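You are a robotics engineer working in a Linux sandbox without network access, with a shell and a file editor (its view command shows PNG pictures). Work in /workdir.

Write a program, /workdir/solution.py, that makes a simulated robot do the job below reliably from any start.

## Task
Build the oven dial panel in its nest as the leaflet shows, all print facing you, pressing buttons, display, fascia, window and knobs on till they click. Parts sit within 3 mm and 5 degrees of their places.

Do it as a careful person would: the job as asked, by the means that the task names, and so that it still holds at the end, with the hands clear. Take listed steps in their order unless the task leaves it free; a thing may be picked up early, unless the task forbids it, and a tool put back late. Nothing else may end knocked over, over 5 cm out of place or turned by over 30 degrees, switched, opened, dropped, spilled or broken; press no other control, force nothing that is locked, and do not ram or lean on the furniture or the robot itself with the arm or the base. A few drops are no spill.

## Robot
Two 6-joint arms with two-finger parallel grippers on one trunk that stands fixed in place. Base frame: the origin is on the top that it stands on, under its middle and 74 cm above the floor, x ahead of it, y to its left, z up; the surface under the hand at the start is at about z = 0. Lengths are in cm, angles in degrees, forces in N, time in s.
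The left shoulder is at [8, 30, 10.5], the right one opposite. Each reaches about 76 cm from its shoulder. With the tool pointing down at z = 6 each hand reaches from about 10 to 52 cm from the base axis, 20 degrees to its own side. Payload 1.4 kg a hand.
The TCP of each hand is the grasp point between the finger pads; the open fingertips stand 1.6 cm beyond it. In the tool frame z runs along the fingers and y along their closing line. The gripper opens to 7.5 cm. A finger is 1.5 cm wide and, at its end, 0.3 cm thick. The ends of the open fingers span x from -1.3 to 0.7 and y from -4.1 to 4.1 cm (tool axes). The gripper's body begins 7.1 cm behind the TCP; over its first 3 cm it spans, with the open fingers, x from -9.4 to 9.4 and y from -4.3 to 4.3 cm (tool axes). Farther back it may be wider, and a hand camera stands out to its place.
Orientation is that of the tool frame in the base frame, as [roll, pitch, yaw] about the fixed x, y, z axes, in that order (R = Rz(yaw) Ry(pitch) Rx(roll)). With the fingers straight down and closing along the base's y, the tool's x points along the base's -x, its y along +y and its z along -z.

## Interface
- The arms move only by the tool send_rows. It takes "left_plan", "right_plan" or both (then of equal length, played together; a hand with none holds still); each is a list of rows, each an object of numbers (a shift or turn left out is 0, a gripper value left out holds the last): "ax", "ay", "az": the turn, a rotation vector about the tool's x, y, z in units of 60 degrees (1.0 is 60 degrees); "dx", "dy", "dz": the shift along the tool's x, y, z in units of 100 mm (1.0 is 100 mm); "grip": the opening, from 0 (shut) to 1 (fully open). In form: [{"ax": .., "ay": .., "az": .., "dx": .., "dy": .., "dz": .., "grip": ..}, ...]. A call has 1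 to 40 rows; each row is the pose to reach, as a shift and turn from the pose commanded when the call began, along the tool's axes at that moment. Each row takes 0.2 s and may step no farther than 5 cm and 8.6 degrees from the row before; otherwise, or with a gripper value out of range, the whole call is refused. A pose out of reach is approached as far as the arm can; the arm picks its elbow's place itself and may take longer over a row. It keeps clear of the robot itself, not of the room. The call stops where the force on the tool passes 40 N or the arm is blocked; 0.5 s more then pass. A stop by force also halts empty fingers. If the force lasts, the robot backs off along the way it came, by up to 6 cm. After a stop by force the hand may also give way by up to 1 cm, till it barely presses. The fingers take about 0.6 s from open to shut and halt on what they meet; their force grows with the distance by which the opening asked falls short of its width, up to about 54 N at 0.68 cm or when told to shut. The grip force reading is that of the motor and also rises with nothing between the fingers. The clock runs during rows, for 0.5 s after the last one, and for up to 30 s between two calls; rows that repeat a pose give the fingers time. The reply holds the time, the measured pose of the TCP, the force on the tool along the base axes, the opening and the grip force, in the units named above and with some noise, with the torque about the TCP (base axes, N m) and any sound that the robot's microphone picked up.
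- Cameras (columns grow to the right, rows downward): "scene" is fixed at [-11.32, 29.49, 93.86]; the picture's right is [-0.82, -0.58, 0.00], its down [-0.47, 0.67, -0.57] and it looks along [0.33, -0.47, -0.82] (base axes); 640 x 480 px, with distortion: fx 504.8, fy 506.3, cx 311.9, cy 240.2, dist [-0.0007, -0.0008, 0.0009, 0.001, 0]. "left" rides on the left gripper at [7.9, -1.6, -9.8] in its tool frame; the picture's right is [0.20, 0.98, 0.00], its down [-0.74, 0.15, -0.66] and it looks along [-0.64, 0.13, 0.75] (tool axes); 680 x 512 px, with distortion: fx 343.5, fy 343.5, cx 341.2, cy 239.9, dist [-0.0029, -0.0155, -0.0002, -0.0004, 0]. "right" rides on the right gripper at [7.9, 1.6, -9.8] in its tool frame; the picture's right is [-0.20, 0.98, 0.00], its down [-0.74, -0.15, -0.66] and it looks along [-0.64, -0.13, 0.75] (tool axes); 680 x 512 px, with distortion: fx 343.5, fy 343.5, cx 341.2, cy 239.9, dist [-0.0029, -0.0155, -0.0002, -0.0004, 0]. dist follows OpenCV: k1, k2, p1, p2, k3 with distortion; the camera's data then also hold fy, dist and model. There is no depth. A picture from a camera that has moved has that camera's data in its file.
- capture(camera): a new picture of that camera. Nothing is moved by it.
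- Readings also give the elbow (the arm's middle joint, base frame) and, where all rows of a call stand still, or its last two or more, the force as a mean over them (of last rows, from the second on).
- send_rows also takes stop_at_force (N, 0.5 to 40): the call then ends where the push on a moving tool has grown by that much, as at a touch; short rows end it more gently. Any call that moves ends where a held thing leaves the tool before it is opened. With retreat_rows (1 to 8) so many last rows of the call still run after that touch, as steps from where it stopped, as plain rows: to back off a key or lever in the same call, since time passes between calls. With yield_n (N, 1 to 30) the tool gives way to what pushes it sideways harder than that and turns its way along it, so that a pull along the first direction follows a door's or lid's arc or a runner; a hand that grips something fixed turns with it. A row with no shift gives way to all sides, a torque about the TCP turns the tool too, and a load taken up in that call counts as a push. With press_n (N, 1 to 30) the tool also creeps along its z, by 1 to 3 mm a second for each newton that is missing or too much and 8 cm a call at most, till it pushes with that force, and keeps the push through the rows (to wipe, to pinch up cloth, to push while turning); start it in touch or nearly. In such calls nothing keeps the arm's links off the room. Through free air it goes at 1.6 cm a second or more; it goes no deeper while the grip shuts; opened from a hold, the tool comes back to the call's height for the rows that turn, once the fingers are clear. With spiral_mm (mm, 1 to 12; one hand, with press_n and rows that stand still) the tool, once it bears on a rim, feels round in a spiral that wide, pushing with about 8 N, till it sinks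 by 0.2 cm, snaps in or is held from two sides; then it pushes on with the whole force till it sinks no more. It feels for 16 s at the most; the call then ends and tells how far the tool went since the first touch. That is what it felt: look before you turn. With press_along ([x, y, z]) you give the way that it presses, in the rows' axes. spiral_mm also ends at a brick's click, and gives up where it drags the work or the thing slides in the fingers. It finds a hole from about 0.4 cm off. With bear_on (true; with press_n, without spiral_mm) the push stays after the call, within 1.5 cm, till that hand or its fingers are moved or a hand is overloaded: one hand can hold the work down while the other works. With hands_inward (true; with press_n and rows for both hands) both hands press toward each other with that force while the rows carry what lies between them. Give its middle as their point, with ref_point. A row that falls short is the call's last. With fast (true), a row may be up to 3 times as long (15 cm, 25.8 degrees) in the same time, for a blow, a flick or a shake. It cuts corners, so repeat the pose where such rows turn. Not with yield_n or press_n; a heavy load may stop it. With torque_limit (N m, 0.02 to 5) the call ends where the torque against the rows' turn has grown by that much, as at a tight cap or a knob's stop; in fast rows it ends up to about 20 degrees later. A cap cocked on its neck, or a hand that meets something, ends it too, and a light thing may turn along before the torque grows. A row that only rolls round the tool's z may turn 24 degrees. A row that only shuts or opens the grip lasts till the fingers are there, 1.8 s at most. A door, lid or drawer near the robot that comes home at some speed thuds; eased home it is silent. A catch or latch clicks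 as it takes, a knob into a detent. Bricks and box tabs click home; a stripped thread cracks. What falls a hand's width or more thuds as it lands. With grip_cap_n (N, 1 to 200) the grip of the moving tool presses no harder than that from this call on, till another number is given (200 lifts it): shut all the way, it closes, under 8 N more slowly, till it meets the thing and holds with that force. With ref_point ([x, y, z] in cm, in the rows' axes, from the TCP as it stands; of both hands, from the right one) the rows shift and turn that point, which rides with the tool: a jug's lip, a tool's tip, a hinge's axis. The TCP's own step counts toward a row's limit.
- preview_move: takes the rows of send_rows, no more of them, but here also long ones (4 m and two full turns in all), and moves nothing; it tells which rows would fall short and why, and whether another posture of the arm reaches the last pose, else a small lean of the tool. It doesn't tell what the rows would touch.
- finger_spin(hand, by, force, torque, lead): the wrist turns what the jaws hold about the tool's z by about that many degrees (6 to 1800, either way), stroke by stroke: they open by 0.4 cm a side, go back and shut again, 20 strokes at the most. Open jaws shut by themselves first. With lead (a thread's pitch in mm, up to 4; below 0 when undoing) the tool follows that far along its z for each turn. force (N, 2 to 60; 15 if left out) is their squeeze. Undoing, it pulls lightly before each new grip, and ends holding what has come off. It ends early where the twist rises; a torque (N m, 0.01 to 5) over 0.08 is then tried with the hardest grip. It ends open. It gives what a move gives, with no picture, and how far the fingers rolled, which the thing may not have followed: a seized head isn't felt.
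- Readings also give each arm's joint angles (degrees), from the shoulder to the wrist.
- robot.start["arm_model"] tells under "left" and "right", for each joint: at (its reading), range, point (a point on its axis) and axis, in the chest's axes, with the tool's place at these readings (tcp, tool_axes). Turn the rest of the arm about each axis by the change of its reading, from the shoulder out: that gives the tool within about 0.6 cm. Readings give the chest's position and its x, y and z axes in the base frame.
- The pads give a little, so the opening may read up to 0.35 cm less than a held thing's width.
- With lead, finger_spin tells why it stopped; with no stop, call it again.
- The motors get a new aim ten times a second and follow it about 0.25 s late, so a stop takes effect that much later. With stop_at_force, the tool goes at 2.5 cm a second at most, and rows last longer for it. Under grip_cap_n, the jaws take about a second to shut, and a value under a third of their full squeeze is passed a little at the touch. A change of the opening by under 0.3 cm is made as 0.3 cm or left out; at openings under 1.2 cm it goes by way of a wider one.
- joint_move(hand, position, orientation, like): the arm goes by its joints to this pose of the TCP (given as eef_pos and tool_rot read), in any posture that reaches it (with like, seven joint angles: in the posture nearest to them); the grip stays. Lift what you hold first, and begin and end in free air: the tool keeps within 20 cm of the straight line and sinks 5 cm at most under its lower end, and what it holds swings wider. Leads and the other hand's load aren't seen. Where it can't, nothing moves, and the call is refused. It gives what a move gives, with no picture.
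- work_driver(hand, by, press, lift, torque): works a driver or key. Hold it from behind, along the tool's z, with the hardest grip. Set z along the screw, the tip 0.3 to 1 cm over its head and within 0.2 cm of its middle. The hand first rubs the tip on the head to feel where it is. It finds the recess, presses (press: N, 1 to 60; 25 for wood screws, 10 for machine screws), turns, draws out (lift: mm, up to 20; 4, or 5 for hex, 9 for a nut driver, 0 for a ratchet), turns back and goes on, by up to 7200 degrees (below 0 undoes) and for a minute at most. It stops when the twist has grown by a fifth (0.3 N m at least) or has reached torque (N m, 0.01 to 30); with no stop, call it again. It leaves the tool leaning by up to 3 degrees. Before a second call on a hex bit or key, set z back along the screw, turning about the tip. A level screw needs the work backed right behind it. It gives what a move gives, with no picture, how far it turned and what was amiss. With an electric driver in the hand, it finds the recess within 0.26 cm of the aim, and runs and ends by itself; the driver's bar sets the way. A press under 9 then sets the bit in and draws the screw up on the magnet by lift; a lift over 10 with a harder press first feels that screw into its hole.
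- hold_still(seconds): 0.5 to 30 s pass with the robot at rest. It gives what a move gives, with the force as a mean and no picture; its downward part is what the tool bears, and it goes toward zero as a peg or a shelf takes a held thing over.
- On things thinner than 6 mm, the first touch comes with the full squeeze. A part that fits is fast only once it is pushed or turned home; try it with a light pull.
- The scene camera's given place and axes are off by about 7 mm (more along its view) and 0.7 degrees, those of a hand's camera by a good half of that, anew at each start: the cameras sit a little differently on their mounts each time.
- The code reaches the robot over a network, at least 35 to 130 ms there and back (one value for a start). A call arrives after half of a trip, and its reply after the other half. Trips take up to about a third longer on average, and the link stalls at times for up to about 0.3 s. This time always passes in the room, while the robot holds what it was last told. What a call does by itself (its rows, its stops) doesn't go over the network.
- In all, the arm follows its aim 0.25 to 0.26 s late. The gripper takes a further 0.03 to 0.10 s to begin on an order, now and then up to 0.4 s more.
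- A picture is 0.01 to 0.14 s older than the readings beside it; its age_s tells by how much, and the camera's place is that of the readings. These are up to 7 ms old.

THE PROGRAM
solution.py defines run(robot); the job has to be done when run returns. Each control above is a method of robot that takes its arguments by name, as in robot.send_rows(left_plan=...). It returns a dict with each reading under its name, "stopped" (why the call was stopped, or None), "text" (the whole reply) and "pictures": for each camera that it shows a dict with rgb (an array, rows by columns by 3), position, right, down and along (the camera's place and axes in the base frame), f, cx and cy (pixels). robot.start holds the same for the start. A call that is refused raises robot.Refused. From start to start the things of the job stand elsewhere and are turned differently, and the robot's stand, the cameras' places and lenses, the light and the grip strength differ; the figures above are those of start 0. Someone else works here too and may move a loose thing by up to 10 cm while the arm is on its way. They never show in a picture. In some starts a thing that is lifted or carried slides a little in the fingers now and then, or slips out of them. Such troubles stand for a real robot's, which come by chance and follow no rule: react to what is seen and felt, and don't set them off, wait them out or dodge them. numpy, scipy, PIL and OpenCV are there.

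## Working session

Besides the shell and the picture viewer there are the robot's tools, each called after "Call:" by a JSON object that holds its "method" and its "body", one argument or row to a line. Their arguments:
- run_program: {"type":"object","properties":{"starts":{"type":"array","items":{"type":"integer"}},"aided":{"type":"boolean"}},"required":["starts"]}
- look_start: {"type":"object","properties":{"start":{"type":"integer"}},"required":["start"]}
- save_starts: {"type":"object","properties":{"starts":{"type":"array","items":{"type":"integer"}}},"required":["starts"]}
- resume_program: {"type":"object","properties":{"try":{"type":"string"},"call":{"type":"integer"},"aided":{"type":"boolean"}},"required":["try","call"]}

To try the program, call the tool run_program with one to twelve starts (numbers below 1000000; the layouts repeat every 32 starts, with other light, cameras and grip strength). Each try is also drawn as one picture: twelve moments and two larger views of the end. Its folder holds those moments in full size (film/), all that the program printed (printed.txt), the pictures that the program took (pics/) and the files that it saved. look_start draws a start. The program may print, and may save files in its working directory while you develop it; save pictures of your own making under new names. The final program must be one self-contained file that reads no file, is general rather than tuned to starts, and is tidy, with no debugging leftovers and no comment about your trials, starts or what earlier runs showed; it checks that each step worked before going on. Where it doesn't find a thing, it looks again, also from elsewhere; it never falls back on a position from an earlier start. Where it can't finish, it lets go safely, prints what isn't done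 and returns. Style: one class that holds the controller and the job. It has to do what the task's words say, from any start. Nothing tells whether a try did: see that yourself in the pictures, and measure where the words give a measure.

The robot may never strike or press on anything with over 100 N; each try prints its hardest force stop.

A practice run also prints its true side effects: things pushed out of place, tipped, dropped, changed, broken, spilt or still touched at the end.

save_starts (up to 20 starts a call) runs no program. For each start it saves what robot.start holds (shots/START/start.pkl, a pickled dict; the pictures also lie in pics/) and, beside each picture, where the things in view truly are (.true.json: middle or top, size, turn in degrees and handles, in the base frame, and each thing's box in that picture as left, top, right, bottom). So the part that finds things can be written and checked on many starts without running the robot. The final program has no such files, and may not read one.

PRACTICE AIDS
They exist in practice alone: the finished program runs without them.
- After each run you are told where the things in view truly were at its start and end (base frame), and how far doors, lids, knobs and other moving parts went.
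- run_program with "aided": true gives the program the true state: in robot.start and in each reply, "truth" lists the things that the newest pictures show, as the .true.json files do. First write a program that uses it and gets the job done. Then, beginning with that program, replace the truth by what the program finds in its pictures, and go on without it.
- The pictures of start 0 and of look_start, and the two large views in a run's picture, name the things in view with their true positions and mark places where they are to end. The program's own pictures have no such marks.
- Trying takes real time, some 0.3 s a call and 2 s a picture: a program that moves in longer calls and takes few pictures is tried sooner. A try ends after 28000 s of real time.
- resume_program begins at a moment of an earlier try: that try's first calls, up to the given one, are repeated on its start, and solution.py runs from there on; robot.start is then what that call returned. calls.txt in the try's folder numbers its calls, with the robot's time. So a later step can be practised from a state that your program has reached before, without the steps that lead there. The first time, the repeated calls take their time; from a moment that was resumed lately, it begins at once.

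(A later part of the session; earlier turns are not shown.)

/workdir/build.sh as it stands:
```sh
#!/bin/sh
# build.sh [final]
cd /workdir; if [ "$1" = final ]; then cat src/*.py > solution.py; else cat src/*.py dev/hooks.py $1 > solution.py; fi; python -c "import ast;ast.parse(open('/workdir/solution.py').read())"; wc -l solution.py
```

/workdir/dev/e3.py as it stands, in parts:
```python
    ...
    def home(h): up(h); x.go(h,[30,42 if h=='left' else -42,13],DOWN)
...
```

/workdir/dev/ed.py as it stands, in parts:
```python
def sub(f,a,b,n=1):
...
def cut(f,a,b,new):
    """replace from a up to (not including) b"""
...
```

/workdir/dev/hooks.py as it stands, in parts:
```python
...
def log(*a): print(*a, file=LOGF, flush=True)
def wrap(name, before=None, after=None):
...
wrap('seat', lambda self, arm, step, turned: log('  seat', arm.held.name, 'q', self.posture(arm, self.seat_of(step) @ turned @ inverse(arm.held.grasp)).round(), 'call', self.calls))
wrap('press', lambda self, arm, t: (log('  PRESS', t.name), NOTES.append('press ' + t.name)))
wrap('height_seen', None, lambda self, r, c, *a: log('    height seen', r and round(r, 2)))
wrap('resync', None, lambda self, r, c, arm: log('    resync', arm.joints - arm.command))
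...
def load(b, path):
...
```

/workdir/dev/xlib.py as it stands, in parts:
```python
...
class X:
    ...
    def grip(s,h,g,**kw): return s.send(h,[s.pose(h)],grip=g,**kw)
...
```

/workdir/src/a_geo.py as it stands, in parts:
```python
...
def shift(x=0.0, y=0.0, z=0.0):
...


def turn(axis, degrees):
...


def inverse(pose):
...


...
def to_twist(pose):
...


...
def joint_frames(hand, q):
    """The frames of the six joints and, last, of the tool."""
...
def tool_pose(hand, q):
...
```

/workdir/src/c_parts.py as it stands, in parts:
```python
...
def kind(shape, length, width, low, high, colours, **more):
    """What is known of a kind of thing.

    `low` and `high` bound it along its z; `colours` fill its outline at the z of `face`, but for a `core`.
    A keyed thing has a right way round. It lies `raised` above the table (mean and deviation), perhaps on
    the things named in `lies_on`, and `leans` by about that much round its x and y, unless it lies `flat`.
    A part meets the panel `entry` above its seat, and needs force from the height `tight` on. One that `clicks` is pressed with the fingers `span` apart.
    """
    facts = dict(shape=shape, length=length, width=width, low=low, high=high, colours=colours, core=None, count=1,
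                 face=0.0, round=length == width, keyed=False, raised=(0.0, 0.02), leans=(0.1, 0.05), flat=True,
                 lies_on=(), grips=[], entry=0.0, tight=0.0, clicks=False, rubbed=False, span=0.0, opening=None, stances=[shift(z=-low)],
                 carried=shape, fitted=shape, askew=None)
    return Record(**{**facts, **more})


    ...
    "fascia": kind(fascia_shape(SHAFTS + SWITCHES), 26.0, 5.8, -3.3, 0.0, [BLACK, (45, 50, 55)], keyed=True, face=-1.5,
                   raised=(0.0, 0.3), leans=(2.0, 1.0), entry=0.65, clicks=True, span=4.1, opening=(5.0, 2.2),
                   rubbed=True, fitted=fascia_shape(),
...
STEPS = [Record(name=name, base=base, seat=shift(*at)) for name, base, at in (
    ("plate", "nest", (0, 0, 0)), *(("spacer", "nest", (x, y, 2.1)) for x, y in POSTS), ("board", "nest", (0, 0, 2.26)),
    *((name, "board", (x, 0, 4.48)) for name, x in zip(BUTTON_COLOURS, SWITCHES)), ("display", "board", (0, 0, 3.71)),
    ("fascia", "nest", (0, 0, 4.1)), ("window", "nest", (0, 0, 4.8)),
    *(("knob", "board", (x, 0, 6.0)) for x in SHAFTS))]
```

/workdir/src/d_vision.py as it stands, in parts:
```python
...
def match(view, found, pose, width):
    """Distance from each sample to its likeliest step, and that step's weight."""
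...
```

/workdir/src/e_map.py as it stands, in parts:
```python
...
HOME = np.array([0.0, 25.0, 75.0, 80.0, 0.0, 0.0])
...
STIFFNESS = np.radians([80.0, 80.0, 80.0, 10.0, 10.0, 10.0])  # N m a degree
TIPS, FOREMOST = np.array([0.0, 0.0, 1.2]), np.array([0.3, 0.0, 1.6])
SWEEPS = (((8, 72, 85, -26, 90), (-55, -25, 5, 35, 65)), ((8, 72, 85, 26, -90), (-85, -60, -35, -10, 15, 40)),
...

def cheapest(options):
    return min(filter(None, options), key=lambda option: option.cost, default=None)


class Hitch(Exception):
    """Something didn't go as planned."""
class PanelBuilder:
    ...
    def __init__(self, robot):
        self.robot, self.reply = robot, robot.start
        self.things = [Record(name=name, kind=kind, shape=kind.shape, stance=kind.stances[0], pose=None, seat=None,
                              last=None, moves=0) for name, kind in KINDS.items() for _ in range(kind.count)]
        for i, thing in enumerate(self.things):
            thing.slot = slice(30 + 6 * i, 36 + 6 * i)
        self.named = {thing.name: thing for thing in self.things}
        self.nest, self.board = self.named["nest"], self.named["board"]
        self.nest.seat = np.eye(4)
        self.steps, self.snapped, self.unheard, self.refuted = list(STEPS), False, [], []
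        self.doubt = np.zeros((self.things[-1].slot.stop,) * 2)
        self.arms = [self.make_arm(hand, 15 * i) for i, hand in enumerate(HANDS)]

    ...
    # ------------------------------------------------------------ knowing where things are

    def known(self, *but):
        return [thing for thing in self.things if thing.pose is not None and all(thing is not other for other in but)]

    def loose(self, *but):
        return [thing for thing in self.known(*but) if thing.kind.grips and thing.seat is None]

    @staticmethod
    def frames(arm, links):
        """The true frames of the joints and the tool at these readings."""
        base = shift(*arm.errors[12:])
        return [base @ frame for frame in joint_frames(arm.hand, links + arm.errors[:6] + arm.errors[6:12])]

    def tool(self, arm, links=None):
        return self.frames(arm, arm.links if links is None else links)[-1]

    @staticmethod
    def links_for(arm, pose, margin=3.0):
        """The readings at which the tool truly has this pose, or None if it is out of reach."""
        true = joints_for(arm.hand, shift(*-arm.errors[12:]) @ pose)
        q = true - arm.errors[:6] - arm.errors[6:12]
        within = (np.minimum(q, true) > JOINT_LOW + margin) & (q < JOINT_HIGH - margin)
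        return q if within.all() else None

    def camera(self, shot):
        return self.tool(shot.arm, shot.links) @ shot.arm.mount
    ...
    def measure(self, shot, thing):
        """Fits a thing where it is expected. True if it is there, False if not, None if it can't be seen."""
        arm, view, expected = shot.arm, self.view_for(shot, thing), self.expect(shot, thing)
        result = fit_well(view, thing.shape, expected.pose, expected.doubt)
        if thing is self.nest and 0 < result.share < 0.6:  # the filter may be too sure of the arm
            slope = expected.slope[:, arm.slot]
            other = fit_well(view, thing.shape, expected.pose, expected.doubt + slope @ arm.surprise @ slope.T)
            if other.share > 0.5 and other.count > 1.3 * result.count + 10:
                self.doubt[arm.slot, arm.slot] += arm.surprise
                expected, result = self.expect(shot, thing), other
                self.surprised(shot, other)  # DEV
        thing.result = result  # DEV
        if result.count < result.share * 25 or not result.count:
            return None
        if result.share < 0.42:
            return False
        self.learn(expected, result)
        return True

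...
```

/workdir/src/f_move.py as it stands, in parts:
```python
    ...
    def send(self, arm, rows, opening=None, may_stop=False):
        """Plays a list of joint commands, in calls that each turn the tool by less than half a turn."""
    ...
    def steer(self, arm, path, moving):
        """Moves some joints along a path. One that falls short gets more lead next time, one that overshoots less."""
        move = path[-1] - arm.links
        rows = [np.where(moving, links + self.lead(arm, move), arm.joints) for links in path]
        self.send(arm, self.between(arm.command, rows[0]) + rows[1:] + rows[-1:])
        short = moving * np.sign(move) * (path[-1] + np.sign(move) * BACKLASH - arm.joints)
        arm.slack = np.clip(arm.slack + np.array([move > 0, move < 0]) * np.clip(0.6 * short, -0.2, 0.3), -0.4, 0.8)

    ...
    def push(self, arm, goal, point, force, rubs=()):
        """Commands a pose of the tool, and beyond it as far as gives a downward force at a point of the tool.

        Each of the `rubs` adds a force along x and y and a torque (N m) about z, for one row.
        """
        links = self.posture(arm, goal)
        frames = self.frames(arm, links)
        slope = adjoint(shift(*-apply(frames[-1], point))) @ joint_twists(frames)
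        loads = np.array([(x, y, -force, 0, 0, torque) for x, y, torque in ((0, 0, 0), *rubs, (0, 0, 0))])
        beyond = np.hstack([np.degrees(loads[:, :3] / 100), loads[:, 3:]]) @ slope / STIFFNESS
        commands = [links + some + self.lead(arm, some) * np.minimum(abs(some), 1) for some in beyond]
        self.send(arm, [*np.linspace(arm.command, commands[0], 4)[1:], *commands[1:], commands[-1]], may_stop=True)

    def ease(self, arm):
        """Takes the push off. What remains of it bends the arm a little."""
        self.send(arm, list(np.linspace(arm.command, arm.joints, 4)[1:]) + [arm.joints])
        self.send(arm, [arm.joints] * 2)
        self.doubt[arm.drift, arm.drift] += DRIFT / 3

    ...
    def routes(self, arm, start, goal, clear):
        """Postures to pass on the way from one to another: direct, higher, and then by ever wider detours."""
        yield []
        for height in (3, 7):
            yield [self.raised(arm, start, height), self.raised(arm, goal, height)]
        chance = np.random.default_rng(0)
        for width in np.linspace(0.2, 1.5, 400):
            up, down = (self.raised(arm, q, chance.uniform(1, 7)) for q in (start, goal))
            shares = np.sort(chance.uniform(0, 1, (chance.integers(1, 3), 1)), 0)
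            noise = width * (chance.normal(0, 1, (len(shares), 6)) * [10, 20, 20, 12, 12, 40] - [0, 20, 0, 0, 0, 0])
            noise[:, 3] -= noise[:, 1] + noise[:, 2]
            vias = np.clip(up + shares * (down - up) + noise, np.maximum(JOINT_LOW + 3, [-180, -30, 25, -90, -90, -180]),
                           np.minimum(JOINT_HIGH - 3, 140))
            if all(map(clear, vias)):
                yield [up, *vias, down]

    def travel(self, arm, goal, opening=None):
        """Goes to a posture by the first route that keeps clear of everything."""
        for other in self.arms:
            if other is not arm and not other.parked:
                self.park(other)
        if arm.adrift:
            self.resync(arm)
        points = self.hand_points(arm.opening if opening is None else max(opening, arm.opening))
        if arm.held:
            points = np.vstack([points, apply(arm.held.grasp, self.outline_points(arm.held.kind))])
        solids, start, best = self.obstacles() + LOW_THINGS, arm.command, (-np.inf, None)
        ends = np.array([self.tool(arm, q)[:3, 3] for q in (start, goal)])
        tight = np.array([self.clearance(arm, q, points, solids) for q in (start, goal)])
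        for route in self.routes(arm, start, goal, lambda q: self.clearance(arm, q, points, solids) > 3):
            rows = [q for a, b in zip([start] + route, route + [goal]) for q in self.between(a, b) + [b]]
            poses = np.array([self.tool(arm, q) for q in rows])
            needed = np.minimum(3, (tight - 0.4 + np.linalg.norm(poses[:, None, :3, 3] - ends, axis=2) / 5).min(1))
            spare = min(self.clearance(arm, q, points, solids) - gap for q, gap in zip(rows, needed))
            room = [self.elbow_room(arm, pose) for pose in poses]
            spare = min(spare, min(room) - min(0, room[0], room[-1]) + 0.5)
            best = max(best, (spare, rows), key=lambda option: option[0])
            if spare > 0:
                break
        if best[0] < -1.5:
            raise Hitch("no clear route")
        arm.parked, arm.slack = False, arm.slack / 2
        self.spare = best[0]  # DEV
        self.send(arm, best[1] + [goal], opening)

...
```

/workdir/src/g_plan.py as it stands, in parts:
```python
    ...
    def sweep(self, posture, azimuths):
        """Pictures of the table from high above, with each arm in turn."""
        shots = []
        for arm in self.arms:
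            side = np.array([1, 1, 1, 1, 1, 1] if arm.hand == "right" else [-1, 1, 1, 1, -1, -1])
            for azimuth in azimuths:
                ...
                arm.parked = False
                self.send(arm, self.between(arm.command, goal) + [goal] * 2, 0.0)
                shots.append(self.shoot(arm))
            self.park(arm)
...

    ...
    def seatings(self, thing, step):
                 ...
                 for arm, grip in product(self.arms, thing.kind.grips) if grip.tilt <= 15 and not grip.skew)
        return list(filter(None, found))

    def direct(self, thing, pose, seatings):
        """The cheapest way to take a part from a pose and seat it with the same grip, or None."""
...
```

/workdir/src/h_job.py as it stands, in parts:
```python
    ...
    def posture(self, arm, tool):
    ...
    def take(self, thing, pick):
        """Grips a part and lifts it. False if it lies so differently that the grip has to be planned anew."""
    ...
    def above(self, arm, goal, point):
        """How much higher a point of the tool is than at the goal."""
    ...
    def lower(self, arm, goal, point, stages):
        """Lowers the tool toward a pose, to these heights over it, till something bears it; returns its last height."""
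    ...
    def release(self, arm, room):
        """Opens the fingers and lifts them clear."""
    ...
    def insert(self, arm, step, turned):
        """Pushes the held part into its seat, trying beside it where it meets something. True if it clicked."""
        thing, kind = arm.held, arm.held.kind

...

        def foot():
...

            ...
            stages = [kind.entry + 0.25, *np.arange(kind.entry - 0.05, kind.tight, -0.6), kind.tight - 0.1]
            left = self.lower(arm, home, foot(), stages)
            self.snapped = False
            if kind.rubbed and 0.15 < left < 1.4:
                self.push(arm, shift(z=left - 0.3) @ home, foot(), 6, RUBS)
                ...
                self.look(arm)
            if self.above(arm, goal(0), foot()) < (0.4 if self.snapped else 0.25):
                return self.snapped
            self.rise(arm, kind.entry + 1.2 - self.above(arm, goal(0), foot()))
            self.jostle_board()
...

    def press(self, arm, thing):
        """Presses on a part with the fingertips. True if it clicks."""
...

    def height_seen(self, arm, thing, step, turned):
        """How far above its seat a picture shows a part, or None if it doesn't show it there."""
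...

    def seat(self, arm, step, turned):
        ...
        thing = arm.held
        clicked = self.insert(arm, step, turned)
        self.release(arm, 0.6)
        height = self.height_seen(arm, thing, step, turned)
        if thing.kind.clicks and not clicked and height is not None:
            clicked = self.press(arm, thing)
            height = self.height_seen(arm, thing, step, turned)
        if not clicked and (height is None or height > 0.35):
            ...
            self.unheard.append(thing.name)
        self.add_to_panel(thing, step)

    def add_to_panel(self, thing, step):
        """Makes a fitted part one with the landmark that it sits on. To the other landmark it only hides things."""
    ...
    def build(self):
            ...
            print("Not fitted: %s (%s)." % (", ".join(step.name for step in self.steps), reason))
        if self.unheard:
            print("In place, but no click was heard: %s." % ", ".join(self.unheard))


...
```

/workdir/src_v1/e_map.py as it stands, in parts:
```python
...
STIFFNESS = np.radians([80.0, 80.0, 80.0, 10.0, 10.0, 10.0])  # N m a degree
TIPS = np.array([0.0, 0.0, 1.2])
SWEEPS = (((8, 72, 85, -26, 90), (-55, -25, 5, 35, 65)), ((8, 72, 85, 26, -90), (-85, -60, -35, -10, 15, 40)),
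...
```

View /workdir/view/a.png

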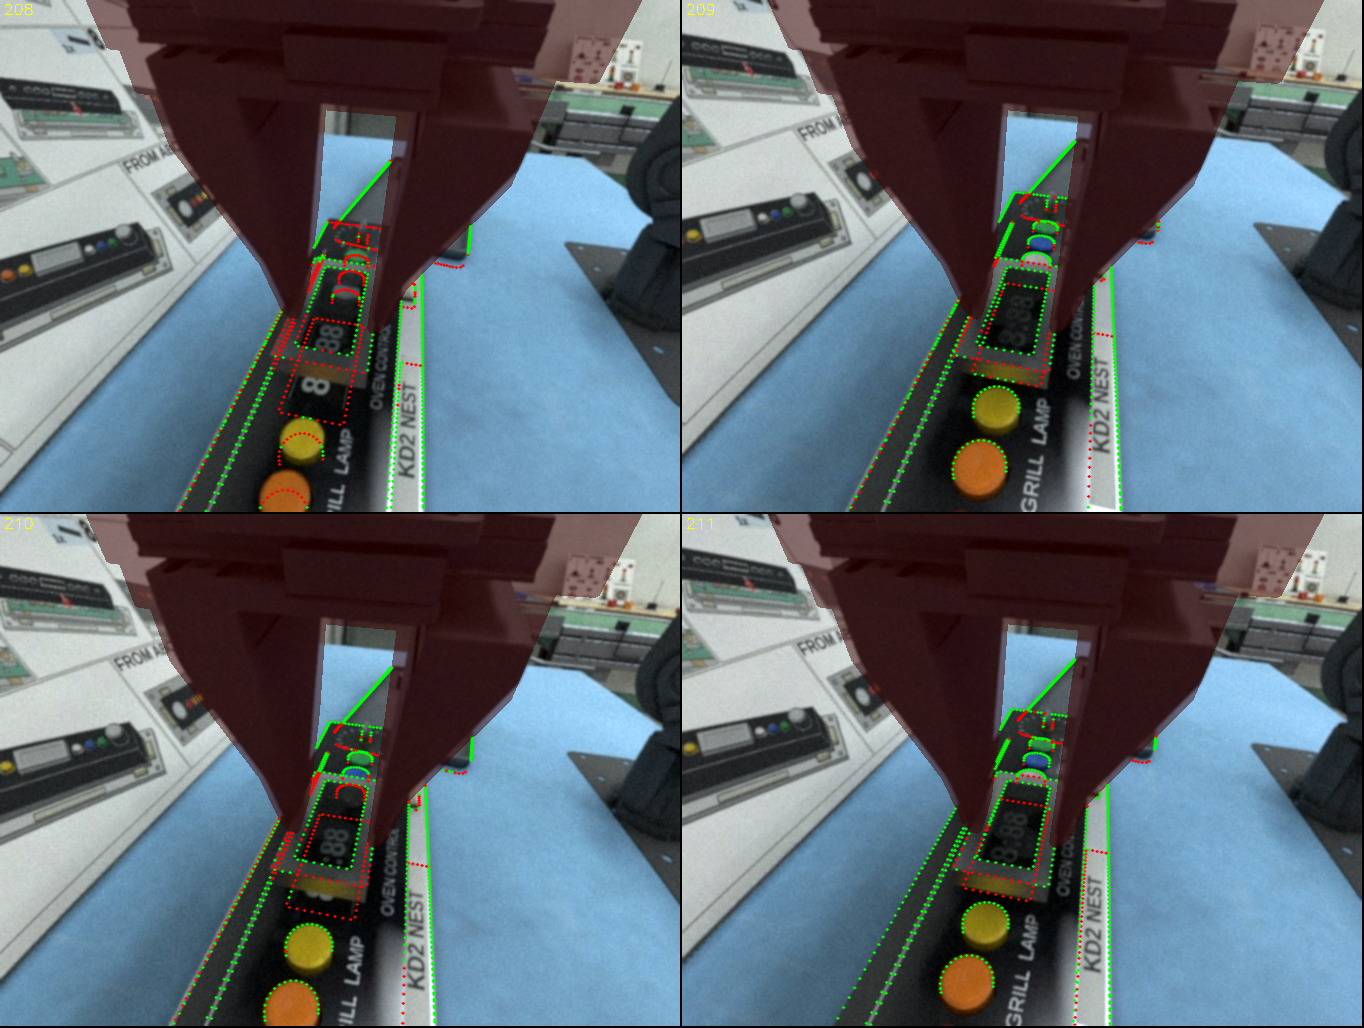

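```bash
cd /workdir/dev; export OMP_NUM_THREADS=1 OPENBLAS_NUM_THREADS=1; python - <<'E'
import glob,re,numpy as np
S=[];T=[]
for d in glob.glob('/workdir/runs/0[12][049]_start*'):
    if not d.split('/')[-1][:3] in('019','020','024'): continue
    cur=None
    for l in open(d+'/log.txt'):
        m=re.match(r'  (seat|take) (\w+).* q \[(.*?)\]',l)
        if m: cur=dict(op=m[1],name=m[2],q=np.array(m[3].split(),float),settle=[],tries=0,run=d[-11:]); S.append(cur)
        elif cur and l.startswith('    settle'): cur['settle'].append(int(l.split()[1]))
        elif cur and 'lower: left' in l: cur['tries']+=1
        elif l.startswith(('STEP','SURVEY','  set down')): cur=None
for op in('seat','take'):
  for lo,hi in((0,45),(45,55),(55,65),(65,80),(80,100),(100,120),(120,130),(130,140),(140,180)):
    L=[s for s in S if s['op']==op and lo<=s['q'][2]<hi and s['settle']]
    if L: print(op,lo,hi,len(L),'settle calls %.1f'%np.mean([sum(s['settle']) for s in L]),'8s %.2f'%np.mean([8 in s['settle'] for s in L]),'retry %.2f'%np.mean([s['tries']>1 for s in L]))
for s in S:
    if s['op']=='seat' and s['q'][2]<65: print(s['run'],s['name'],s['q'],s['settle'][:8],s['tries'])
E
cat > t_sag.py <<'E'
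from core import *
import glob
from scipy.optimize import least_squares
np.set_printoptions(precision=2,suppress=True,linewidth=200)
N=shift(28.5,0,0.8)@turn(Z,-90)
def feats(q):
    a2=np.radians(q[1]); a3=a2+np.radians(q[2]); a4=a3+np.radians(q[3])
    return np.array([np.sin(a2),np.sin(a3-0.2),np.sin(a4)])
sets=[]
for d in sorted(glob.glob('/workdir/runs/02[04]_start*')):
    R=pickle.load(open(d+'/rec.pkl','rb'))
    for hand in('left','right'):
        D=[];
        for r in R:
            for f in r['fits']:
                if r['hand']==hand and f[0]=='nest' and f[2]>0.6 and f[3]>130 and all(np.abs(r['links']-e[0]).max()>5 for e in D): D.append((r['links'],N@inverse(f[1])@inverse(r['mount'])))
        if len(D)>=5: sets.append((d[-11:],hand,D))
print(len(sets),sum(len(s[2]) for s in sets))
W=np.array([1,1,1,.3,.3,.3])
def res(hand,D,p,S):
    out=[]
    for q,seen in D:
        e=np.zeros(6); e[1:4]=S@feats(q); t=shift(*p[6:9])@tool_pose(hand,q+p[:6]+e)
        out.append(np.append(t[:3,3]-seen[:3,3],to_twist(t@inverse(seen))[3:]))
    return np.array(out)
def lin(hand,D,S):
    p=np.zeros(9); p[6:]=-res(hand,D,p,S)[:,:3].mean(0)
    s=least_squares(lambda p:np.append((res(hand,D,p,S)*W).ravel(),p[:6]*.03),p,loss='soft_l1',f_scale=.2); return s
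S=np.zeros((3,3)); A=[];B=[]
for name,hand,D in sets:
    s=lin(hand,D,S); r=res(hand,D,s.x,S)*W; J=np.array([((res(hand,D,s.x+1e-3*e,S)*W-r)/1e-3).ravel() for e in np.eye(9)]).T
    K=np.array([((res(hand,D,s.x,S+1e-3*e.reshape(3,3))*W-r)/1e-3).ravel() for e in np.eye(9)]).T
    P=np.eye(len(J))-J@np.linalg.solve(J.T@J+np.diag([.001]*6+[0]*3),J.T); A.append(P@K); B.append(P@r.ravel())
    x=np.linalg.lstsq(A[-1][:,[0,1,4]],-B[-1],rcond=None)[0]; print(name,hand,len(D),'rms %.3f'%B[-1].std(),x,'-> %.3f'%(B[-1]+A[-1][:,[0,1,4]]@x).std(),s.x[:6])
A=np.vstack(A);B=np.concatenate(B)
for cols in([0],[0,1],[0,1,4],[0,1,2,4,5,8],list(range(9))):
    x=np.linalg.lstsq(A[:,cols],-B,rcond=None)[0]; print(cols,x,B.std().round(3),(B+A[:,cols]@x).std().round(3),(B+A[:,cols]@x).reshape(-1,6).std(0)/W)
E
python t_sag.py
```

```text
seat 0 45 1 settle calls 24.0 8s 1.00 retry 0.00
seat 45 55 3 settle calls 101.0 8s 0.67 retry 0.33
seat 55 65 9 settle calls 4.9 8s 0.11 retry 0.00
seat 65 80 19 settle calls 2.2 8s 0.00 retry 0.05
seat 80 100 18 settle calls 2.6 8s 0.00 retry 0.00
seat 100 120 236 settle calls 1.9 8s 0.00 retry 0.03
seat 120 130 157 settle calls 1.9 8s 0.01 retry 0.03
seat 130 140 26 settle calls 3.3 8s 0.04 retry 0.04
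take 0 45 6 settle calls 4.5 8s 0.00 retry 0.00
take 45 55 33 settle calls 4.5 8s 0.24 retry 0.00
take 55 65 104 settle calls 2.8 8s 0.08 retry 0.00
take 65 80 73 settle calls 1.9 8s 0.07 retry 0.00
take 80 100 130 settle calls 1.9 8s 0.05 retry 0.00
take 100 120 105 settle calls 1.4 8s 0.01 retry 0.00
take 120 130 59 settle calls 1.0 8s 0.02 retry 0.00
take 130 140 32 settle calls 1.4 8s 0.00 retry 0.00
take 140 180 9 settle calls 1.0 8s 0.00 retry 0.00
024_start73 knob [ 72.  43.  61.  72. -12. 109.] [3, 6, 0] 1
024_start94 knob [ 74.  43.  61.  69. -13. 109.] [2, 0] 1
020_start72 knob [ 71.  45.  59.  76. -12. 113.] [8, 0] 1
024_start91 knob [60. 39. 63. 76.  1. 29.] [1, 0] 1
020_start84 white [60. 40. 64. 63.  9. 29.] [2, 1, 2] 1
024_start90 plate [-63.  51.  53.  62.  -9. -20.] [8, 8, 8, 8, 8, 8, 8, 8] 12
024_start90 plate [-63.  51.  54.  61. -10. -20.] [4, 0] 1
024_start90 board [ -73.   46.   62.   67.   12. -102.] [3, 7, 6] 1
024_start90 window [-63.  53.  39.  73.  -9. -20.] [8, 8, 8] 1
019_start33 knob [63. 46. 50. 66.  8. 22.] [8, 3, 0] 1
020_start79 knob [60. 39. 63. 77.  1. 30.] [0] 1
019_start39 white [ 65.  41.  64.  77.   2. 114.] [1, 0] 1
019_start34 knob [ 72.  44.  60.  71. -14. 110.] [1, 1, 0] 1
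33 586
020_start72 left 22 rms 0.095 [ 0.88 -0.33 -0.88] -> 0.081 [ 0.14 -0.16  0.06 -0.66 -0.32  0.11]
020_start74 right 20 rms 0.118 [ 0.84 -1.8   0.13] -> 0.113 [ 0.22  0.01 -0.55  5.55  0.27 -0.03]
020_start75 left 22 rms 0.133 [ 1.26  1.16 -0.9 ] -> 0.111 [-0.71  0.42 -1.04  7.73  2.35  0.9 ]
020_start77 left 18 rms 0.075 [ 0.46  3.36 -4.1 ] -> 0.072 [ 0.12 -0.4  -0.65  3.62 -1.27 -3.7 ]
020_start78 right 21 rms 0.091 [ 0.44 -0.22 -3.92] -> 0.088 [-0.18 -0.21 -1.19  3.2   2.09  0.38]
020_start79 left 20 rms 0.066 [ 0.31 -0.11 -2.04] -> 0.064 [-0.91  0.06 -0.54  3.28  2.37 -3.06]
020_start79 right 12 rms 0.095 [ 0.34 -4.99  4.22] -> 0.093 [ 0.13  0.54 -0.81  2.18 -1.31  0.4 ]
020_start80 left 23 rms 0.076 [ 0.56  3.88 -5.66] -> 0.068 [ 0.14 -0.3  -0.09  1.23 -0.3  -0.6 ]
020_start81 right 23 rms 0.069 [ 0.49 -1.6  -0.7 ] -> 0.067 [ 0.27 -0.04 -0.37 -0.55 -0.3  -4.86]
020_start82 left 21 rms 0.098 [0.66 0.   1.47] -> 0.085 [ 0.01  0.15 -0.72 -1.19  0.4   1.59]
020_start82 right 10 rms 0.100 [  1.11 -10.61   5.66] -> 0.088 [ 0.28  0.84 -0.99  0.96 -1.61  2.02]
020_start83 left 5 rms 0.101 [  1.63 -24.97   3.91] -> 0.076 [-0.41  0.05 -0.04  1.82  0.79 -0.4 ]
020_start83 right 24 rms 0.129 [ 1.14  2.27 -6.3 ] -> 0.120 [ 0.84 -0.22 -0.54 -2.04 -1.21  0.07]
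020_start84 left 19 rms 0.102 [ 0.81 -3.73  2.78] -> 0.090 [-0.33  0.33 -0.79  1.19  1.55  2.36]
020_start84 right 8 rms 0.084 [ 1.45 -9.38 -3.97] -> 0.069 [ 0.08  0.99 -0.88 -0.18 -1.2   0.13]
020_start85 right 23 rms 0.078 [ 0.26 -2.9  -0.45] -> 0.076 [ 0.45 -0.03 -0.46 -0.43 -1.12 -1.02]
024_start67 left 24 rms 0.069 [-0.23 -0.45 -1.47] -> 0.068 [-0.57 -0.22 -0.08 -3.17  1.61  1.38]
024_start70 right 22 rms 0.070 [ 0.48  0.21 -0.35] -> 0.068 [ 0.04 -0.01 -0.72  0.13  0.04 -1.78]
024_start73 left 22 rms 0.062 [ 0.4   2.47 -1.4 ] -> 0.054 [ 0.2  -0.03 -0.25 -1.29  0.02 -5.15]
024_start73 right 5 rms 0.077 [ 0.42 -4.23  6.79] -> 0.068 [-0.05  0.53 -0.47 -0.45 -0.78 -0.1 ]
024_start86 left 25 rms 0.097 [ 0.7  -3.92  0.98] -> 0.089 [-0.24 -0.14 -0.35 -2.54  0.21  2.46]
024_start86 right 5 rms 0.213 [  0.42  18.68 -12.78] -> 0.196 [-1.73  1.18  0.02  2.34  2.89  0.46]
024_start87 left 22 rms 0.088 [ 0.48  0.49 -5.57] -> 0.082 [ 0.2  -0.25 -0.61  1.65 -1.12  2.64]
024_start89 left 17 rms 0.075 [ 0.51  0.24 -1.05] -> 0.071 [-0.13 -0.35 -0.5   0.37  0.39 -2.11]
024_start90 left 9 rms 0.162 [ 1.04 -9.91  5.07] -> 0.138 [-0.24  0.92 -1.37  2.01  2.82 -6.09]
024_start90 right 18 rms 0.119 [ 1.27 -0.37 -0.36] -> 0.111 [ 0.19 -0.4  -0.79 -2.6  -0.   -2.26]
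024_start91 left 21 rms 0.100 [ 0.55  3.5  -2.12] -> 0.089 [ 0.14  0.09 -0.88  0.86  0.07 -0.7 ]
024_start91 right 14 rms 0.092 [ 0.76 -4.47  4.28] -> 0.083 [-0.01  1.01 -0.31  0.85 -0.52  1.17]
024_start92 right 22 rms 0.077 [ 0.55 -0.89 -0.9 ] -> 0.075 [ 0.62 -0.46 -0.44 -3.56 -0.09  1.97]
024_start93 right 18 rms 0.088 [ 0.33 -0.73 -3.  ] -> 0.085 [ 0.1   0.02 -1.3   3.01  1.   -0.5 ]
024_start94 left 23 rms 0.104 [ 0.73  0.43 -3.75] -> 0.094 [ 0.59 -0.17 -0.9   2.81 -2.22  2.05]
024_start94 right 5 rms 0.102 [ 0.33  8.14 -4.53] -> 0.090 [-0.27  0.62  0.28  3.05 -0.62 -2.05]
024_start95 right 23 rms 0.081 [ 0.49 -2.9  -1.83] -> 0.076 [ 1.16 -0.24 -0.89  4.63 -1.62 -0.18]
[0] [0.61] 0.095 0.091 [0.1  0.12 0.09 0.29 0.28 0.11]
[0, 1] [ 0.67 -1.5 ] 0.095 0.09 [0.1  0.11 0.09 0.28 0.28 0.11]
[0, 1, 4] [ 0.67 -0.82 -0.86] 0.095 0.09 [0.1  0.12 0.09 0.28 0.28 0.11]
[0, 1, 2, 4, 5, 8] [ 0.65 -0.74  0.26 -0.14 -0.31  0.71] 0.095 0.09 [0.1  0.12 0.09 0.27 0.28 0.11]
[0, 1, 2, 3, 4, 5, 6, 7, 8] [ 0.52 -0.19  0.16  0.17 -0.75 -0.18 -0.02  0.28  0.69] 0.095 0.09 [0.1  0.11 0.09 0.27 0.28 0.11]
```

```bash
cd /workdir; grep -c "PRESS" runs/01[4-9]_start*/log.txt runs/02*_start*/log.txt | grep -v ":0"; for r in 019 020 024; do python dev/digest.py $r; done | grep -o "\(red\|ora\|yel\|whi\|blu\|gre\|dis\|fas\|win\|kno\):[^ ]*" | grep -v "\*" | sort | uniq -c; grep -B12 -A8 "lower: left 1.[78]" runs/024_start94/log.txt | cut -c1-160
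```

```text
runs/024_start90/log.txt:1
      1 fas:3+,4+,3+,4+,4+,4+,5+,5+,4+,4+,5+,5+
      8 fas:4
      2 fas:5
      1 win:6+++,P
      #145 nest s0.75 n473 True moved [-0.16 -0.11  0.73  0.08  0.42 -0.07]
      #145 board s0.90 n84 True moved [-0.05 -0.05 -0.01  0.09 -0.1   0.12]
      #146 held knob s0.60 n22 | s0.71 n25 vs taken [ 0.05 -0.02  0.08 -0.18  0.68 -0.01] w 2.69
      #146 nest s0.74 n497 True moved [-0.    0.04  0.07 -0.01 -0.13 -0.11]
      #146 board s0.88 n93 True moved [-0.02 -0.01 -0.01  0.02 -0.02  0.04]
    settle 2 calls [ 0.   -0.06 -0.06] [-0.26  0.14  0.38]
      #147 held knob s0.62 n23 | s0.71 n25 vs taken [ 0.05 -0.02  0.08 -0.2   0.72 -0.02] w 2.69
      #147 nest s0.75 n500 True moved [ 0.06  0.08 -0.07 -0.13 -0.23 -0.15]
      #147 board s0.91 n89 True moved [-0.    0.01 -0.02 -0.02 -0.02 -0.01]
    settle 0 calls [-0.04 -0.02 -0.  ] [-0.13  0.09  0.49]
      stage 1.45 [-0.    0.08  1.74] F [-1.0, -3.1, -0.2]
      stage 1.45 [0.03 0.17 1.75] F [0.8, 1.6, 1.4]
    lower: left 1.75 [0.03 0.17 1.75] [ 0.48 -0.14  0.01] F [0.8, 1.6, 1.4]
    push 8 [  0.1   -0.61  -0.4   -0.7   -3.31 -89.31] F [0.6, 0.4, 4.7]
      TEXT ['heard: snap'] call 645
    push 15 [  0.2   -0.43  -0.78  -0.57  -1.89 -89.56] F [-1.0, 2.1, 17.1]
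    eased [ 0.07 -0.08 -0.13] F [-1.7, -3.4, -1.0]
      #148 nest s0.77 n519 True moved [ 0.03  0.02  0.04  0.35 -0.13 -0.09]
      #148 board s0.78 n91 True moved [ 0.02 -0.03  0.01  0.12 -0.01 -0.22]
      #148 at seat knob s0.60 n38
    height seen 0.08
```

```bash
cd /workdir/dev; cat /tmp/x_drop.py; cat /tmp/x_rub.py | head -50; cat mock.py; python - <<'E'
from ed import *
# sag
sub('e','''        base = shift(*arm.errors[12:])
        return [base @ frame for frame in joint_frames(arm.hand, links + arm.errors[:6] + arm.errors[6:12])]''',
'''        base, true = shift(*arm.errors[12:]), links + sag(links) + arm.errors[:6] + arm.errors[6:12]
        return [base @ frame for frame in joint_frames(arm.hand, true)]''')
sub('e','''        q = true - arm.errors[:6] - arm.errors[6:12]
''','''        q = true - arm.errors[:6] - arm.errors[6:12]
        q -= sag(q - sag(q))
''')
sub('e','''def cheapest(options):''','''def sag(q):
    """By how much the arm's weight bends it at the shoulder, more than at home."""
    return np.array([0, 0.65 * (np.sin(np.radians(q[1])) - np.sin(np.radians(HOME[1]))), 0, 0, 0, 0])


def cheapest(options):''')
# rows of a push
sub('f','''        self.send(arm, [*np.linspace(arm.command, commands[0], 4)[1:], *commands[1:], commands[-1]], may_stop=True)''',
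'''        self.send(arm, self.along([*np.linspace(arm.command, commands[0], 4), *commands[1:], commands[-1]]),
                  may_stop=True)''')
sub('f','''    @staticmethod
    def between(start, goal):
        """Joint commands from one posture to another, in steps that a row may take."""
        move = goal - start
        way = np.abs(move) @ [0.9, 0.9, 0.8, 0.42, 0.3, 0.08]
        angle = np.abs([move[0], move[1:4].sum(), move[4], move[5]]).sum()
        return list(np.linspace(start, goal, int(max(way / 4.0, angle / 8.0)) + 2)[1:])
''','''    @staticmethod
    def along(postures):
        """Joint commands from the first posture through the others, in steps that a row may take."""
        rows = []
        for start, goal in zip(postures, postures[1:]):
            move = goal - start
            way = np.abs(move) @ [0.9, 0.9, 0.8, 0.42, 0.3, 0.08]
            angle = np.abs([move[0], move[1:4].sum(), move[4], move[5]]).sum()
            rows += list(np.linspace(start, goal, int(max(way / 4.0, angle / 8.0)) + 2)[1:])
        return rows
''')
sub('f','self.send(arm, self.between(arm.command, rows[0]) + rows[1:] + rows[-1:])','self.send(arm, self.along([arm.command, *rows, rows[-1]]))')
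sub('f','''            rows = [q for a, b in zip([start] + route, route + [goal]) for q in self.between(a, b) + [b]]''',
'''            rows = self.along([start, *np.repeat([*route, goal], 2, 0)])''')
sub('g','self.send(arm, self.between(arm.command, goal) + [goal] * 2, 0.0)','self.send(arm, self.along([arm.command, goal, goal, goal]), 0.0)')
sub('f','''        self.send(arm, list(np.linspace(arm.command, arm.joints, 4)[1:]) + [arm.joints])''','''        self.send(arm, self.along([*np.linspace(arm.command, arm.joints, 4), arm.joints]))''')
sub('f','for height in (3, 7):','for height in (1.5, 3, 5, 7):')
E
grep -n "between" ../src/*.py hooks.py
```

```text
def build(self):
    for arm in self.arms: self.find_mount(arm, self.robot.start["pictures"][arm.hand])
    self.survey(); rng = np.random.default_rng(int(abs(self.named['plate'].pose[0, 3]) * 100)); real = self.robot.r.send_rows; drop = {}
    def send_rows(**kw):
        self.calls += 1
        if drop:
            plan = list(kw.values())[0]; k = int(rng.uniform(.1, .6) * len(plan)); arm = drop.pop('arm')
            for r in plan[k:k + 2]: r['grip'] = min(1, (arm.opening + 1.5) / 7.5)
            T = arm.aim @ to_pose(np.array([plan[k][x] for x in ROW_KEYS]) * ROW_UNITS); P = self.tool(arm, joints_for(arm.hand, T)) @ arm.held.grasp
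            log('DROP', arm.held.name, P[:3, 3], 'lean %.0f' % lean_of(P), k, len(plan))
        return real(**kw)
    self.robot.send_rows = send_rows
    for name in ['spacer'] * 4 + list(BUTTON_COLOURS) + ['knob'] * 2 + ['window', 'display', 'board', 'plate', 'fascia']:
        try:
            t = next(t for t in self.loose() if t.name == name); pick = self.picks(t)[0]
            if not self.take(t, pick): continue
            arm = pick.arm; pts = self.hand_points(0)
            for _ in range(200):
                goal = np.array([rng.uniform(-50, 50), rng.uniform(0, 40), rng.uniform(70, 120), 0, 0, rng.uniform(-90, 90)]); goal[3] = 180 - goal[1] - goal[2]
                if goal[3] < 85 and 8 < self.tool(arm, goal)[2, 3] < 11 and self.clearance(arm, goal, np.vstack([pts, apply(t.grasp, self.outline_points(t.kind))]), self.obstacles()) > 3 and abs(goal - arm.links)[0] > 25: break
            drop['arm'] = arm
            self.travel(arm, goal); self.send(arm, [arm.command] * 4)
            log('NOT DROPPED')
        except (Hitch, StopIteration, IndexError) as h: log('  h', h)
    self.clear_hands(); T = {}
    cap = self.robot.r.capture
    def capture(**kw):
        r = cap(**kw); TR.append(r['truth']); return r
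    TR = []; self.robot.capture = capture; n0 = len(REC)
    self.sweep(*SWEEPS[0]); self.sweep(*SWEEPS[2])
    pickle.dump((n0, TR), open('truth.pkl', 'wb')); seen = []
    for tr in list(TR):
        for x in (tr if isinstance(tr, list) else tr['things']):
            p = np.array(x.get('centre', [0,0,0]))
            if any(w in str(x.get('name', x)) for w in ('button', 'spacer', 'knob', 'display', 'fascia', 'plate', 'dial board')) and all(np.linalg.norm(p - s) > .3 for s in seen):
                seen.append(p); log('TRUE', len(REC), x)
                try: self.look_closer(p * [1, 1, 0])
                except Hitch as h: log('  h', h)
    pickle.dump((n0, TR), open('truth.pkl', 'wb')); save(self); self.clear_hands()
PanelBuilder.build = build

RESUME='/workdir/runs/020_start82/state474.pkl'
def insert(self, arm, step, turned):
    thing, kind = arm.held, arm.held.kind
    def goal(height, o=(0, 0, 0)): return self.seat_of(step) @ shift(o[0], o[1], height) @ turn(Z, o[2]) @ turned @ inverse(thing.grasp)
    def foot(): return apply(thing.grasp, [0, 0, kind.low])
    hover = self.hover_height(thing, step)
    self.travel(arm, self.posture(arm, goal(hover))); self.look(arm); self.glide(arm, goal(hover - 0.5))
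    def pattern(side, torque, n=32):
        t = np.arange(1, n + 1); env = np.minimum(1, np.minimum(t / 12, (n + 1 - t) / 4))
        return list(zip(side * env * np.cos(t * np.pi / 4), side * env * np.sin(t * np.pi / 4), torque * env * np.sin(t * 0.55)))
    tests = [(0, 0, 0), (0.15, 0, 0), (0, 0.15, 0), (0, -0.15, 0), (-0.15, 0, 0), (0, 0, 0.6), (0, 0, -0.6), (0.1, 0.1, 0.5)]
    for mode in ('A', 'B', 'S'):
      for o in tests:
        self.glide(arm, goal(kind.entry + 0.7, o))
        self.look(arm); self.settle(arm, goal(kind.entry + 0.55, o), foot(), kind.length / 2, 0.08)
        tool = self.tool(arm); home = shift(*(apply(goal(0, o), foot()) - apply(tool, foot()))) @ tool
        left = self.lower(arm, home, foot(), [0.9, 0.6, 0.0]); w0 = where(self, arm); self.snapped = False; rep = ''
        if left > 0.2:
            if mode == 'S':
                r = self.robot.send_rows(**{arm.hand + '_plan': [dict(grip=0)] * 3}, press_n=9, spiral_mm=4); self.note(arm, r)
                rep = [l for l in r['text'].split('\n') if not l.startswith(('left', 'right', 'clock', 'chest', 'head', 'stops so far'))]
                arm.command = arm.joints; arm.aim = tool_pose(arm.hand, arm.command); self.resync(arm)
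            else:
                self.push(arm, shift(z=left - 0.3) @ home, foot(), *((4, pattern(3, 0.15)) if mode == 'A' else (6, pattern(5, 0.3))))
            self.ease(arm)
        self.look(arm)
        log('RES', mode, o, w0, '->', where(self, arm), self.snapped, rep)
        if self.snapped: raise RuntimeError('snapped')
        self.rise(arm, kind.entry + 1.2 - self.above(arm, goal(0), foot())); self.jostle_board()
        if arm.adrift: self.resync(arm)
    raise RuntimeError('done')
PanelBuilder.insert = insert
"""Dry run of the job with ideal vision: python mock.py STATE.pkl|start ..."""
import sys,os,pickle,time,zlib
os.makedirs('/tmp/mock',exist_ok=True); os.chdir('/tmp/mock')
exec(compile(open('/workdir/solution.py').read(),'/workdir/solution.py','exec'))
class Refused(Exception): pass
class Mock:
    Refused=Refused
    def __init__(s,pic): s.pic=pic; s.aim={}; s.q={}; s.open={'left':0,'right':0}; s.low=99
    def reply(s,text=''):
        r=dict(stopped=None,text=text,clock=0)
        for h in HANDS:
            T=tool_pose(h,s.q[h]); r[h+'_eef_pos']=T[:3,3]; r[h+'_tool_rot']=Rotation.from_matrix(T[:3,:3]).as_euler('xyz',True); r[h+'_gripper_width']=s.open[h]; r[h+'_wrist_force']=0; r[h+'_joint angles']=[0]*7
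        return r
    def send_rows(s,**k):
        (key,plan),=k.items(); h=key[:-5]; prev=a=s.aim[h]; arm=s.b.arms[h=='right']
        for row in plan:
            T=a@to_pose(np.array([row[k]*v for k,v in zip(ROW_KEYS,ROW_UNITS)])); d=to_twist(inverse(prev)@T); prev=T
            assert np.linalg.norm(d[:3])<=5 and np.linalg.norm(d[3:])<=8.6,d
            q=joints_for(h,T); assert q is not None; pl=PLAY+[0,.0165*np.hypot(*(joint_frames(h,q)[3][:2,3]-SHOULDER[h][:2])),0,0,0,0]; s.q[h]=np.clip(s.q[h],q-pl,q+pl)
        s.aim[h]=T; g=plan[-1]['grip']*7.5; names=[f.name for f in traceback.extract_stack()]
        if g>0 or not arm.held: s.open[h]=g
        if g==0 and 'take' in names and not arm.held: s.open[h]=s.width-.1
        return s.reply('heard: snap' if 'push' in names and s.b.steps[0].name not in('plate','spacer','board') else '')
    def capture(s,camera):
        p=dict(s.pic); arm=s.b.arms[camera=='right']; C=tool_pose(camera,s.q[camera])@arm.given_mount
        p.update(position=C[:3,3],right=C[:3,0],down=C[:3,1],along=C[:3,2]); return dict(pictures={camera:p})
P=PanelBuilder; FULL=os.environ.get('FULL')
def fake(pose): return Record(pose=pose,share=.9,count=99.,information=np.zeros((6,6)))
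def patch():
    P.measure=lambda self,shot,t:True
    P.seek=lambda self,shot,t,pose,w,e:fake(inverse(self.camera(shot))@pose)
    P.accept=lambda self,shot,t,r:None; P.height_seen=lambda self,arm,t,step,turned:(setattr(t,"pose",self.seat_of(step)),0.0)[1]
    if not FULL: P.measure_held=lambda self,shot:None
    wrap('take',lambda self,t,pick:setattr(M,'width',pick.grip.width))
def from_survey(s):
    L=pickle.load(open(f'/workdir/runs/010_start{s}/log.pkl','rb')); start=dict(L[0][3]); start['pictures']={'left':L[0][2],'right':L[1][2]}
    b=P(Record(start=start)); shots=[]; b.calls=0; b.surveying=True
    for tag,h,p,r,t in L:
        arm=b.arms[h=='right']; arm.opening=r[h+'_gripper_width']; arm.links=joints_for(h,read_tool(r,h))
        if tag=='start': b.find_mount(arm,p)
        elif tag!='open': shots.append(b.make_shot(arm,p))
    for th in b.things: (b.find_leaflet if th.name=='leaflet' else b.find)(th,shots)
    for arm in b.arms: arm.command=arm.joints=arm.links; arm.aim=tool_pose(arm.hand,arm.links); arm.grip=0
    b.calls=s; save(b); b.surveying=False
if __name__=='__main__':
    LOGF=open('pre.txt','w')
    for a in sys.argv[1:]:
        if a.isdigit() and not os.path.exists(f'state{a}.pkl'): from_survey(int(a))
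    patch(); save=lambda s:None
    pic=pickle.load(open('/workdir/shots/0/start.pkl','rb'))['pictures']['left']
    for a in sys.argv[1:]:
        M=Mock(pic); b=P.__new__(P); load(b,f'state{a}.pkl' if a.isdigit() else a); M.start=dict(pictures=dict(left=0,right=0)); b.robot=c=Counting(M); c.b=M.b=b; b.calls=0; b.surveying=False
        for arm in b.arms: M.aim[arm.hand]=arm.aim; M.q[arm.hand]=arm.joints
        b.find_mount=lambda *a:1; b.survey=b.clear_hands; T0=time.time(); tag=a if a.isdigit() else a.split('start')[1].split('/')[0]; LOGF=open(f'log{tag}.txt','w'); NOTES.clear(); REC.clear(); MAX_HITCHES=2
        try: b.build()
        except Exception as e: str(e)=="hitches" or print(traceback.format_exc()[-700:])
        L=open(f'log{tag}.txt').read().split('\n')
        print(tag,'calls',b.calls,'t %.0f'%(time.time()-T0),NOTES,'relays',[L[i-k].split()[1] for i,l in enumerate(L) if l.startswith('  set down') for k in [next(k for k in range(50) if L[i-k].startswith('  take '))]],'max cost',max(float(l.split('cost')[1].split()[0]) for l in L if l.startswith('  take ')),flush=True)
../src/b_shapes.py:27:    """Samples of the edge between two faces; `insides` holds a point of each face."""
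../src/e_map.py:9:BACKLASH = np.array([0.19, 0.0, 0.0, 0.1, 0.07, 0.0])  # between a joint's reading and its link
../src/h_job.py:25:            """The grip, drawn up between the fingers."""
../src/h_job.py:47:        # Shutting centres the part between the pads and squares it to them.
```

```bash
cd /workdir; grep -A1 "SURPRISE" runs/019_*/log.txt runs/02[04]_*/log.txt | cut -c1-150; cd dev; python - <<'E'
from ed import *
sub('g','''        return list(filter(None, found))

    def direct''','''        ways = list(filter(None, found))
        for way in ways:  # a stretched arm can't make fine moves
            way.cost += max(0, 72 - self.posture(way.arm, way.pose @ way.turn @ way.grip.pose)[2]) / 4
        return ways

    def direct''')
cut('h','    def press(self','    def height_seen','')
cut('h','        clicked = self.insert','        self.add_to_panel(thing, step)','''        self.insert(arm, step, turned)
        self.release(arm, 0.6)
        height = self.height_seen(arm, thing, step, turned)
        if not thing.kind.clicks and (height is None or height > 0.35):
            raise Hitch("the %s isn't in its seat" % thing.name)
''')
sub('h','''            left = self.lower(arm, home, foot(), stages)
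            self.snapped = False
''','''            self.snapped = False
            left = self.lower(arm, home, foot(), stages)
''')
sub('h','''            if self.above(arm, goal(0), foot()) < (0.4 if self.snapped else 0.25):
                return self.snapped
''','''            if self.snapped == kind.clicks and self.above(arm, goal(0), foot()) < (0.4 if kind.clicks else 0.25):
                return
''')
sub('h',' trying beside it where it meets something. True if it clicked."""',' trying beside it till it goes down and, if it is to, clicks."""')
sub('h','''        if self.unheard:
            print("In place, but no click was heard: %s." % ", ".join(self.unheard))
''','')
sub('e','self.steps, self.snapped, self.unheard, self.refuted = list(STEPS), False, [], []','self.steps, self.snapped, self.refuted = list(STEPS), False, []')
sub('c',' span=0.0,',''); sub('c',' span=4.1,',''); sub('c',' One that `clicks` is pressed with the fingers `span` apart.','')
sub('e','TIPS, FOREMOST = np.array([0.0, 0.0, 1.2]), np.array([0.3, 0.0, 1.6])','TIPS = np.array([0.0, 0.0, 1.2])')
sub('k','FOREMOST','TIPS'); cut('k',"wrap('press'","wrap('height_seen'",'')
E
grep -h -A4 "heard: snap" /workdir/runs/02[04]_*/log.txt | grep eased | awk '{gsub(/[\[\]]/," "); print $4}' | sort -n | awk '{a[NR]=$1} END{print NR,a[1],a[int(NR*.05)],a[int(NR*.5)],a[int(NR*.95)],a[NR-2],a[NR-1],a[NR]}'
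```

```text
runs/024_start90/log.txt:      #34 SURPRISE s0.87 n65
runs/024_start90/log.txt-      #34 nest s0.87 n65 True moved [-0.7  -0.22 -0.44 -0.82  1.15 -0.17]
--
runs/024_start90/log.txt:      #39 SURPRISE s0.73 n75
runs/024_start90/log.txt-      #39 nest s0.73 n75 True moved [-0.13 -0.1  -0.49 -0.26  0.42 -0.25]
244 -0.59 -0.32 -0.1 0.08 0.14 0.16 0.17
```

```bash
cd /workdir; grep -h -o "heard: [a-z ,]*" runs/*/log.txt | sort | uniq -c; cd dev; python - <<'E'
from ed import *
sub('e','if other.share > 0.5 and other.count > 1.3 * result.count + 10:','if other.share > 0.5 and other.count > max(1.3 * result.count, 150):')
E
cd ..; ./build.sh; cd dev; export OMP_NUM_THREADS=1 OPENBLAS_NUM_THREADS=1; (python mock.py 0 34 7 26 > /tmp/m1.txt 2>&1 &) ; python mock.py /workdir/runs/024_start90/state57.pkl 24 29; sleep 20; cat /tmp/m1.txt; python rv.py 023_start5 "71:raw;76:raw;79:raw;83:raw;85:raw;80:raw" 0.75
```

```text
    357 heard: snap
      1 heard: snap, snap
      5 heard: thud
1779 solution.py
90 calls 472 t 18 ['tight -0.7'] relays ['display', 'plate', 'board', 'fascia', 'window'] max cost 1.0
24 calls 435 t 11 [] relays ['display', 'fascia'] max cost 1.7
29 calls 116 t 2 ["H:the spacer wasn't found", "H:the spacer wasn't found"] relays ['board'] max cost 1.1
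0 calls 436 t 8 [] relays ['board', 'display', 'window'] max cost 1.4
34 calls 467 t 17 [] relays ['plate', 'board', 'display', 'fascia'] max cost 1.5
7 calls 486 t 11 [] relays ['display', 'board', 'yellow', 'fascia', 'knob'] max cost 1.8
26 calls 471 t 16 ['tight -0.7'] relays ['display', 'plate', 'board', 'fascia', 'window'] max cost 1.1
```

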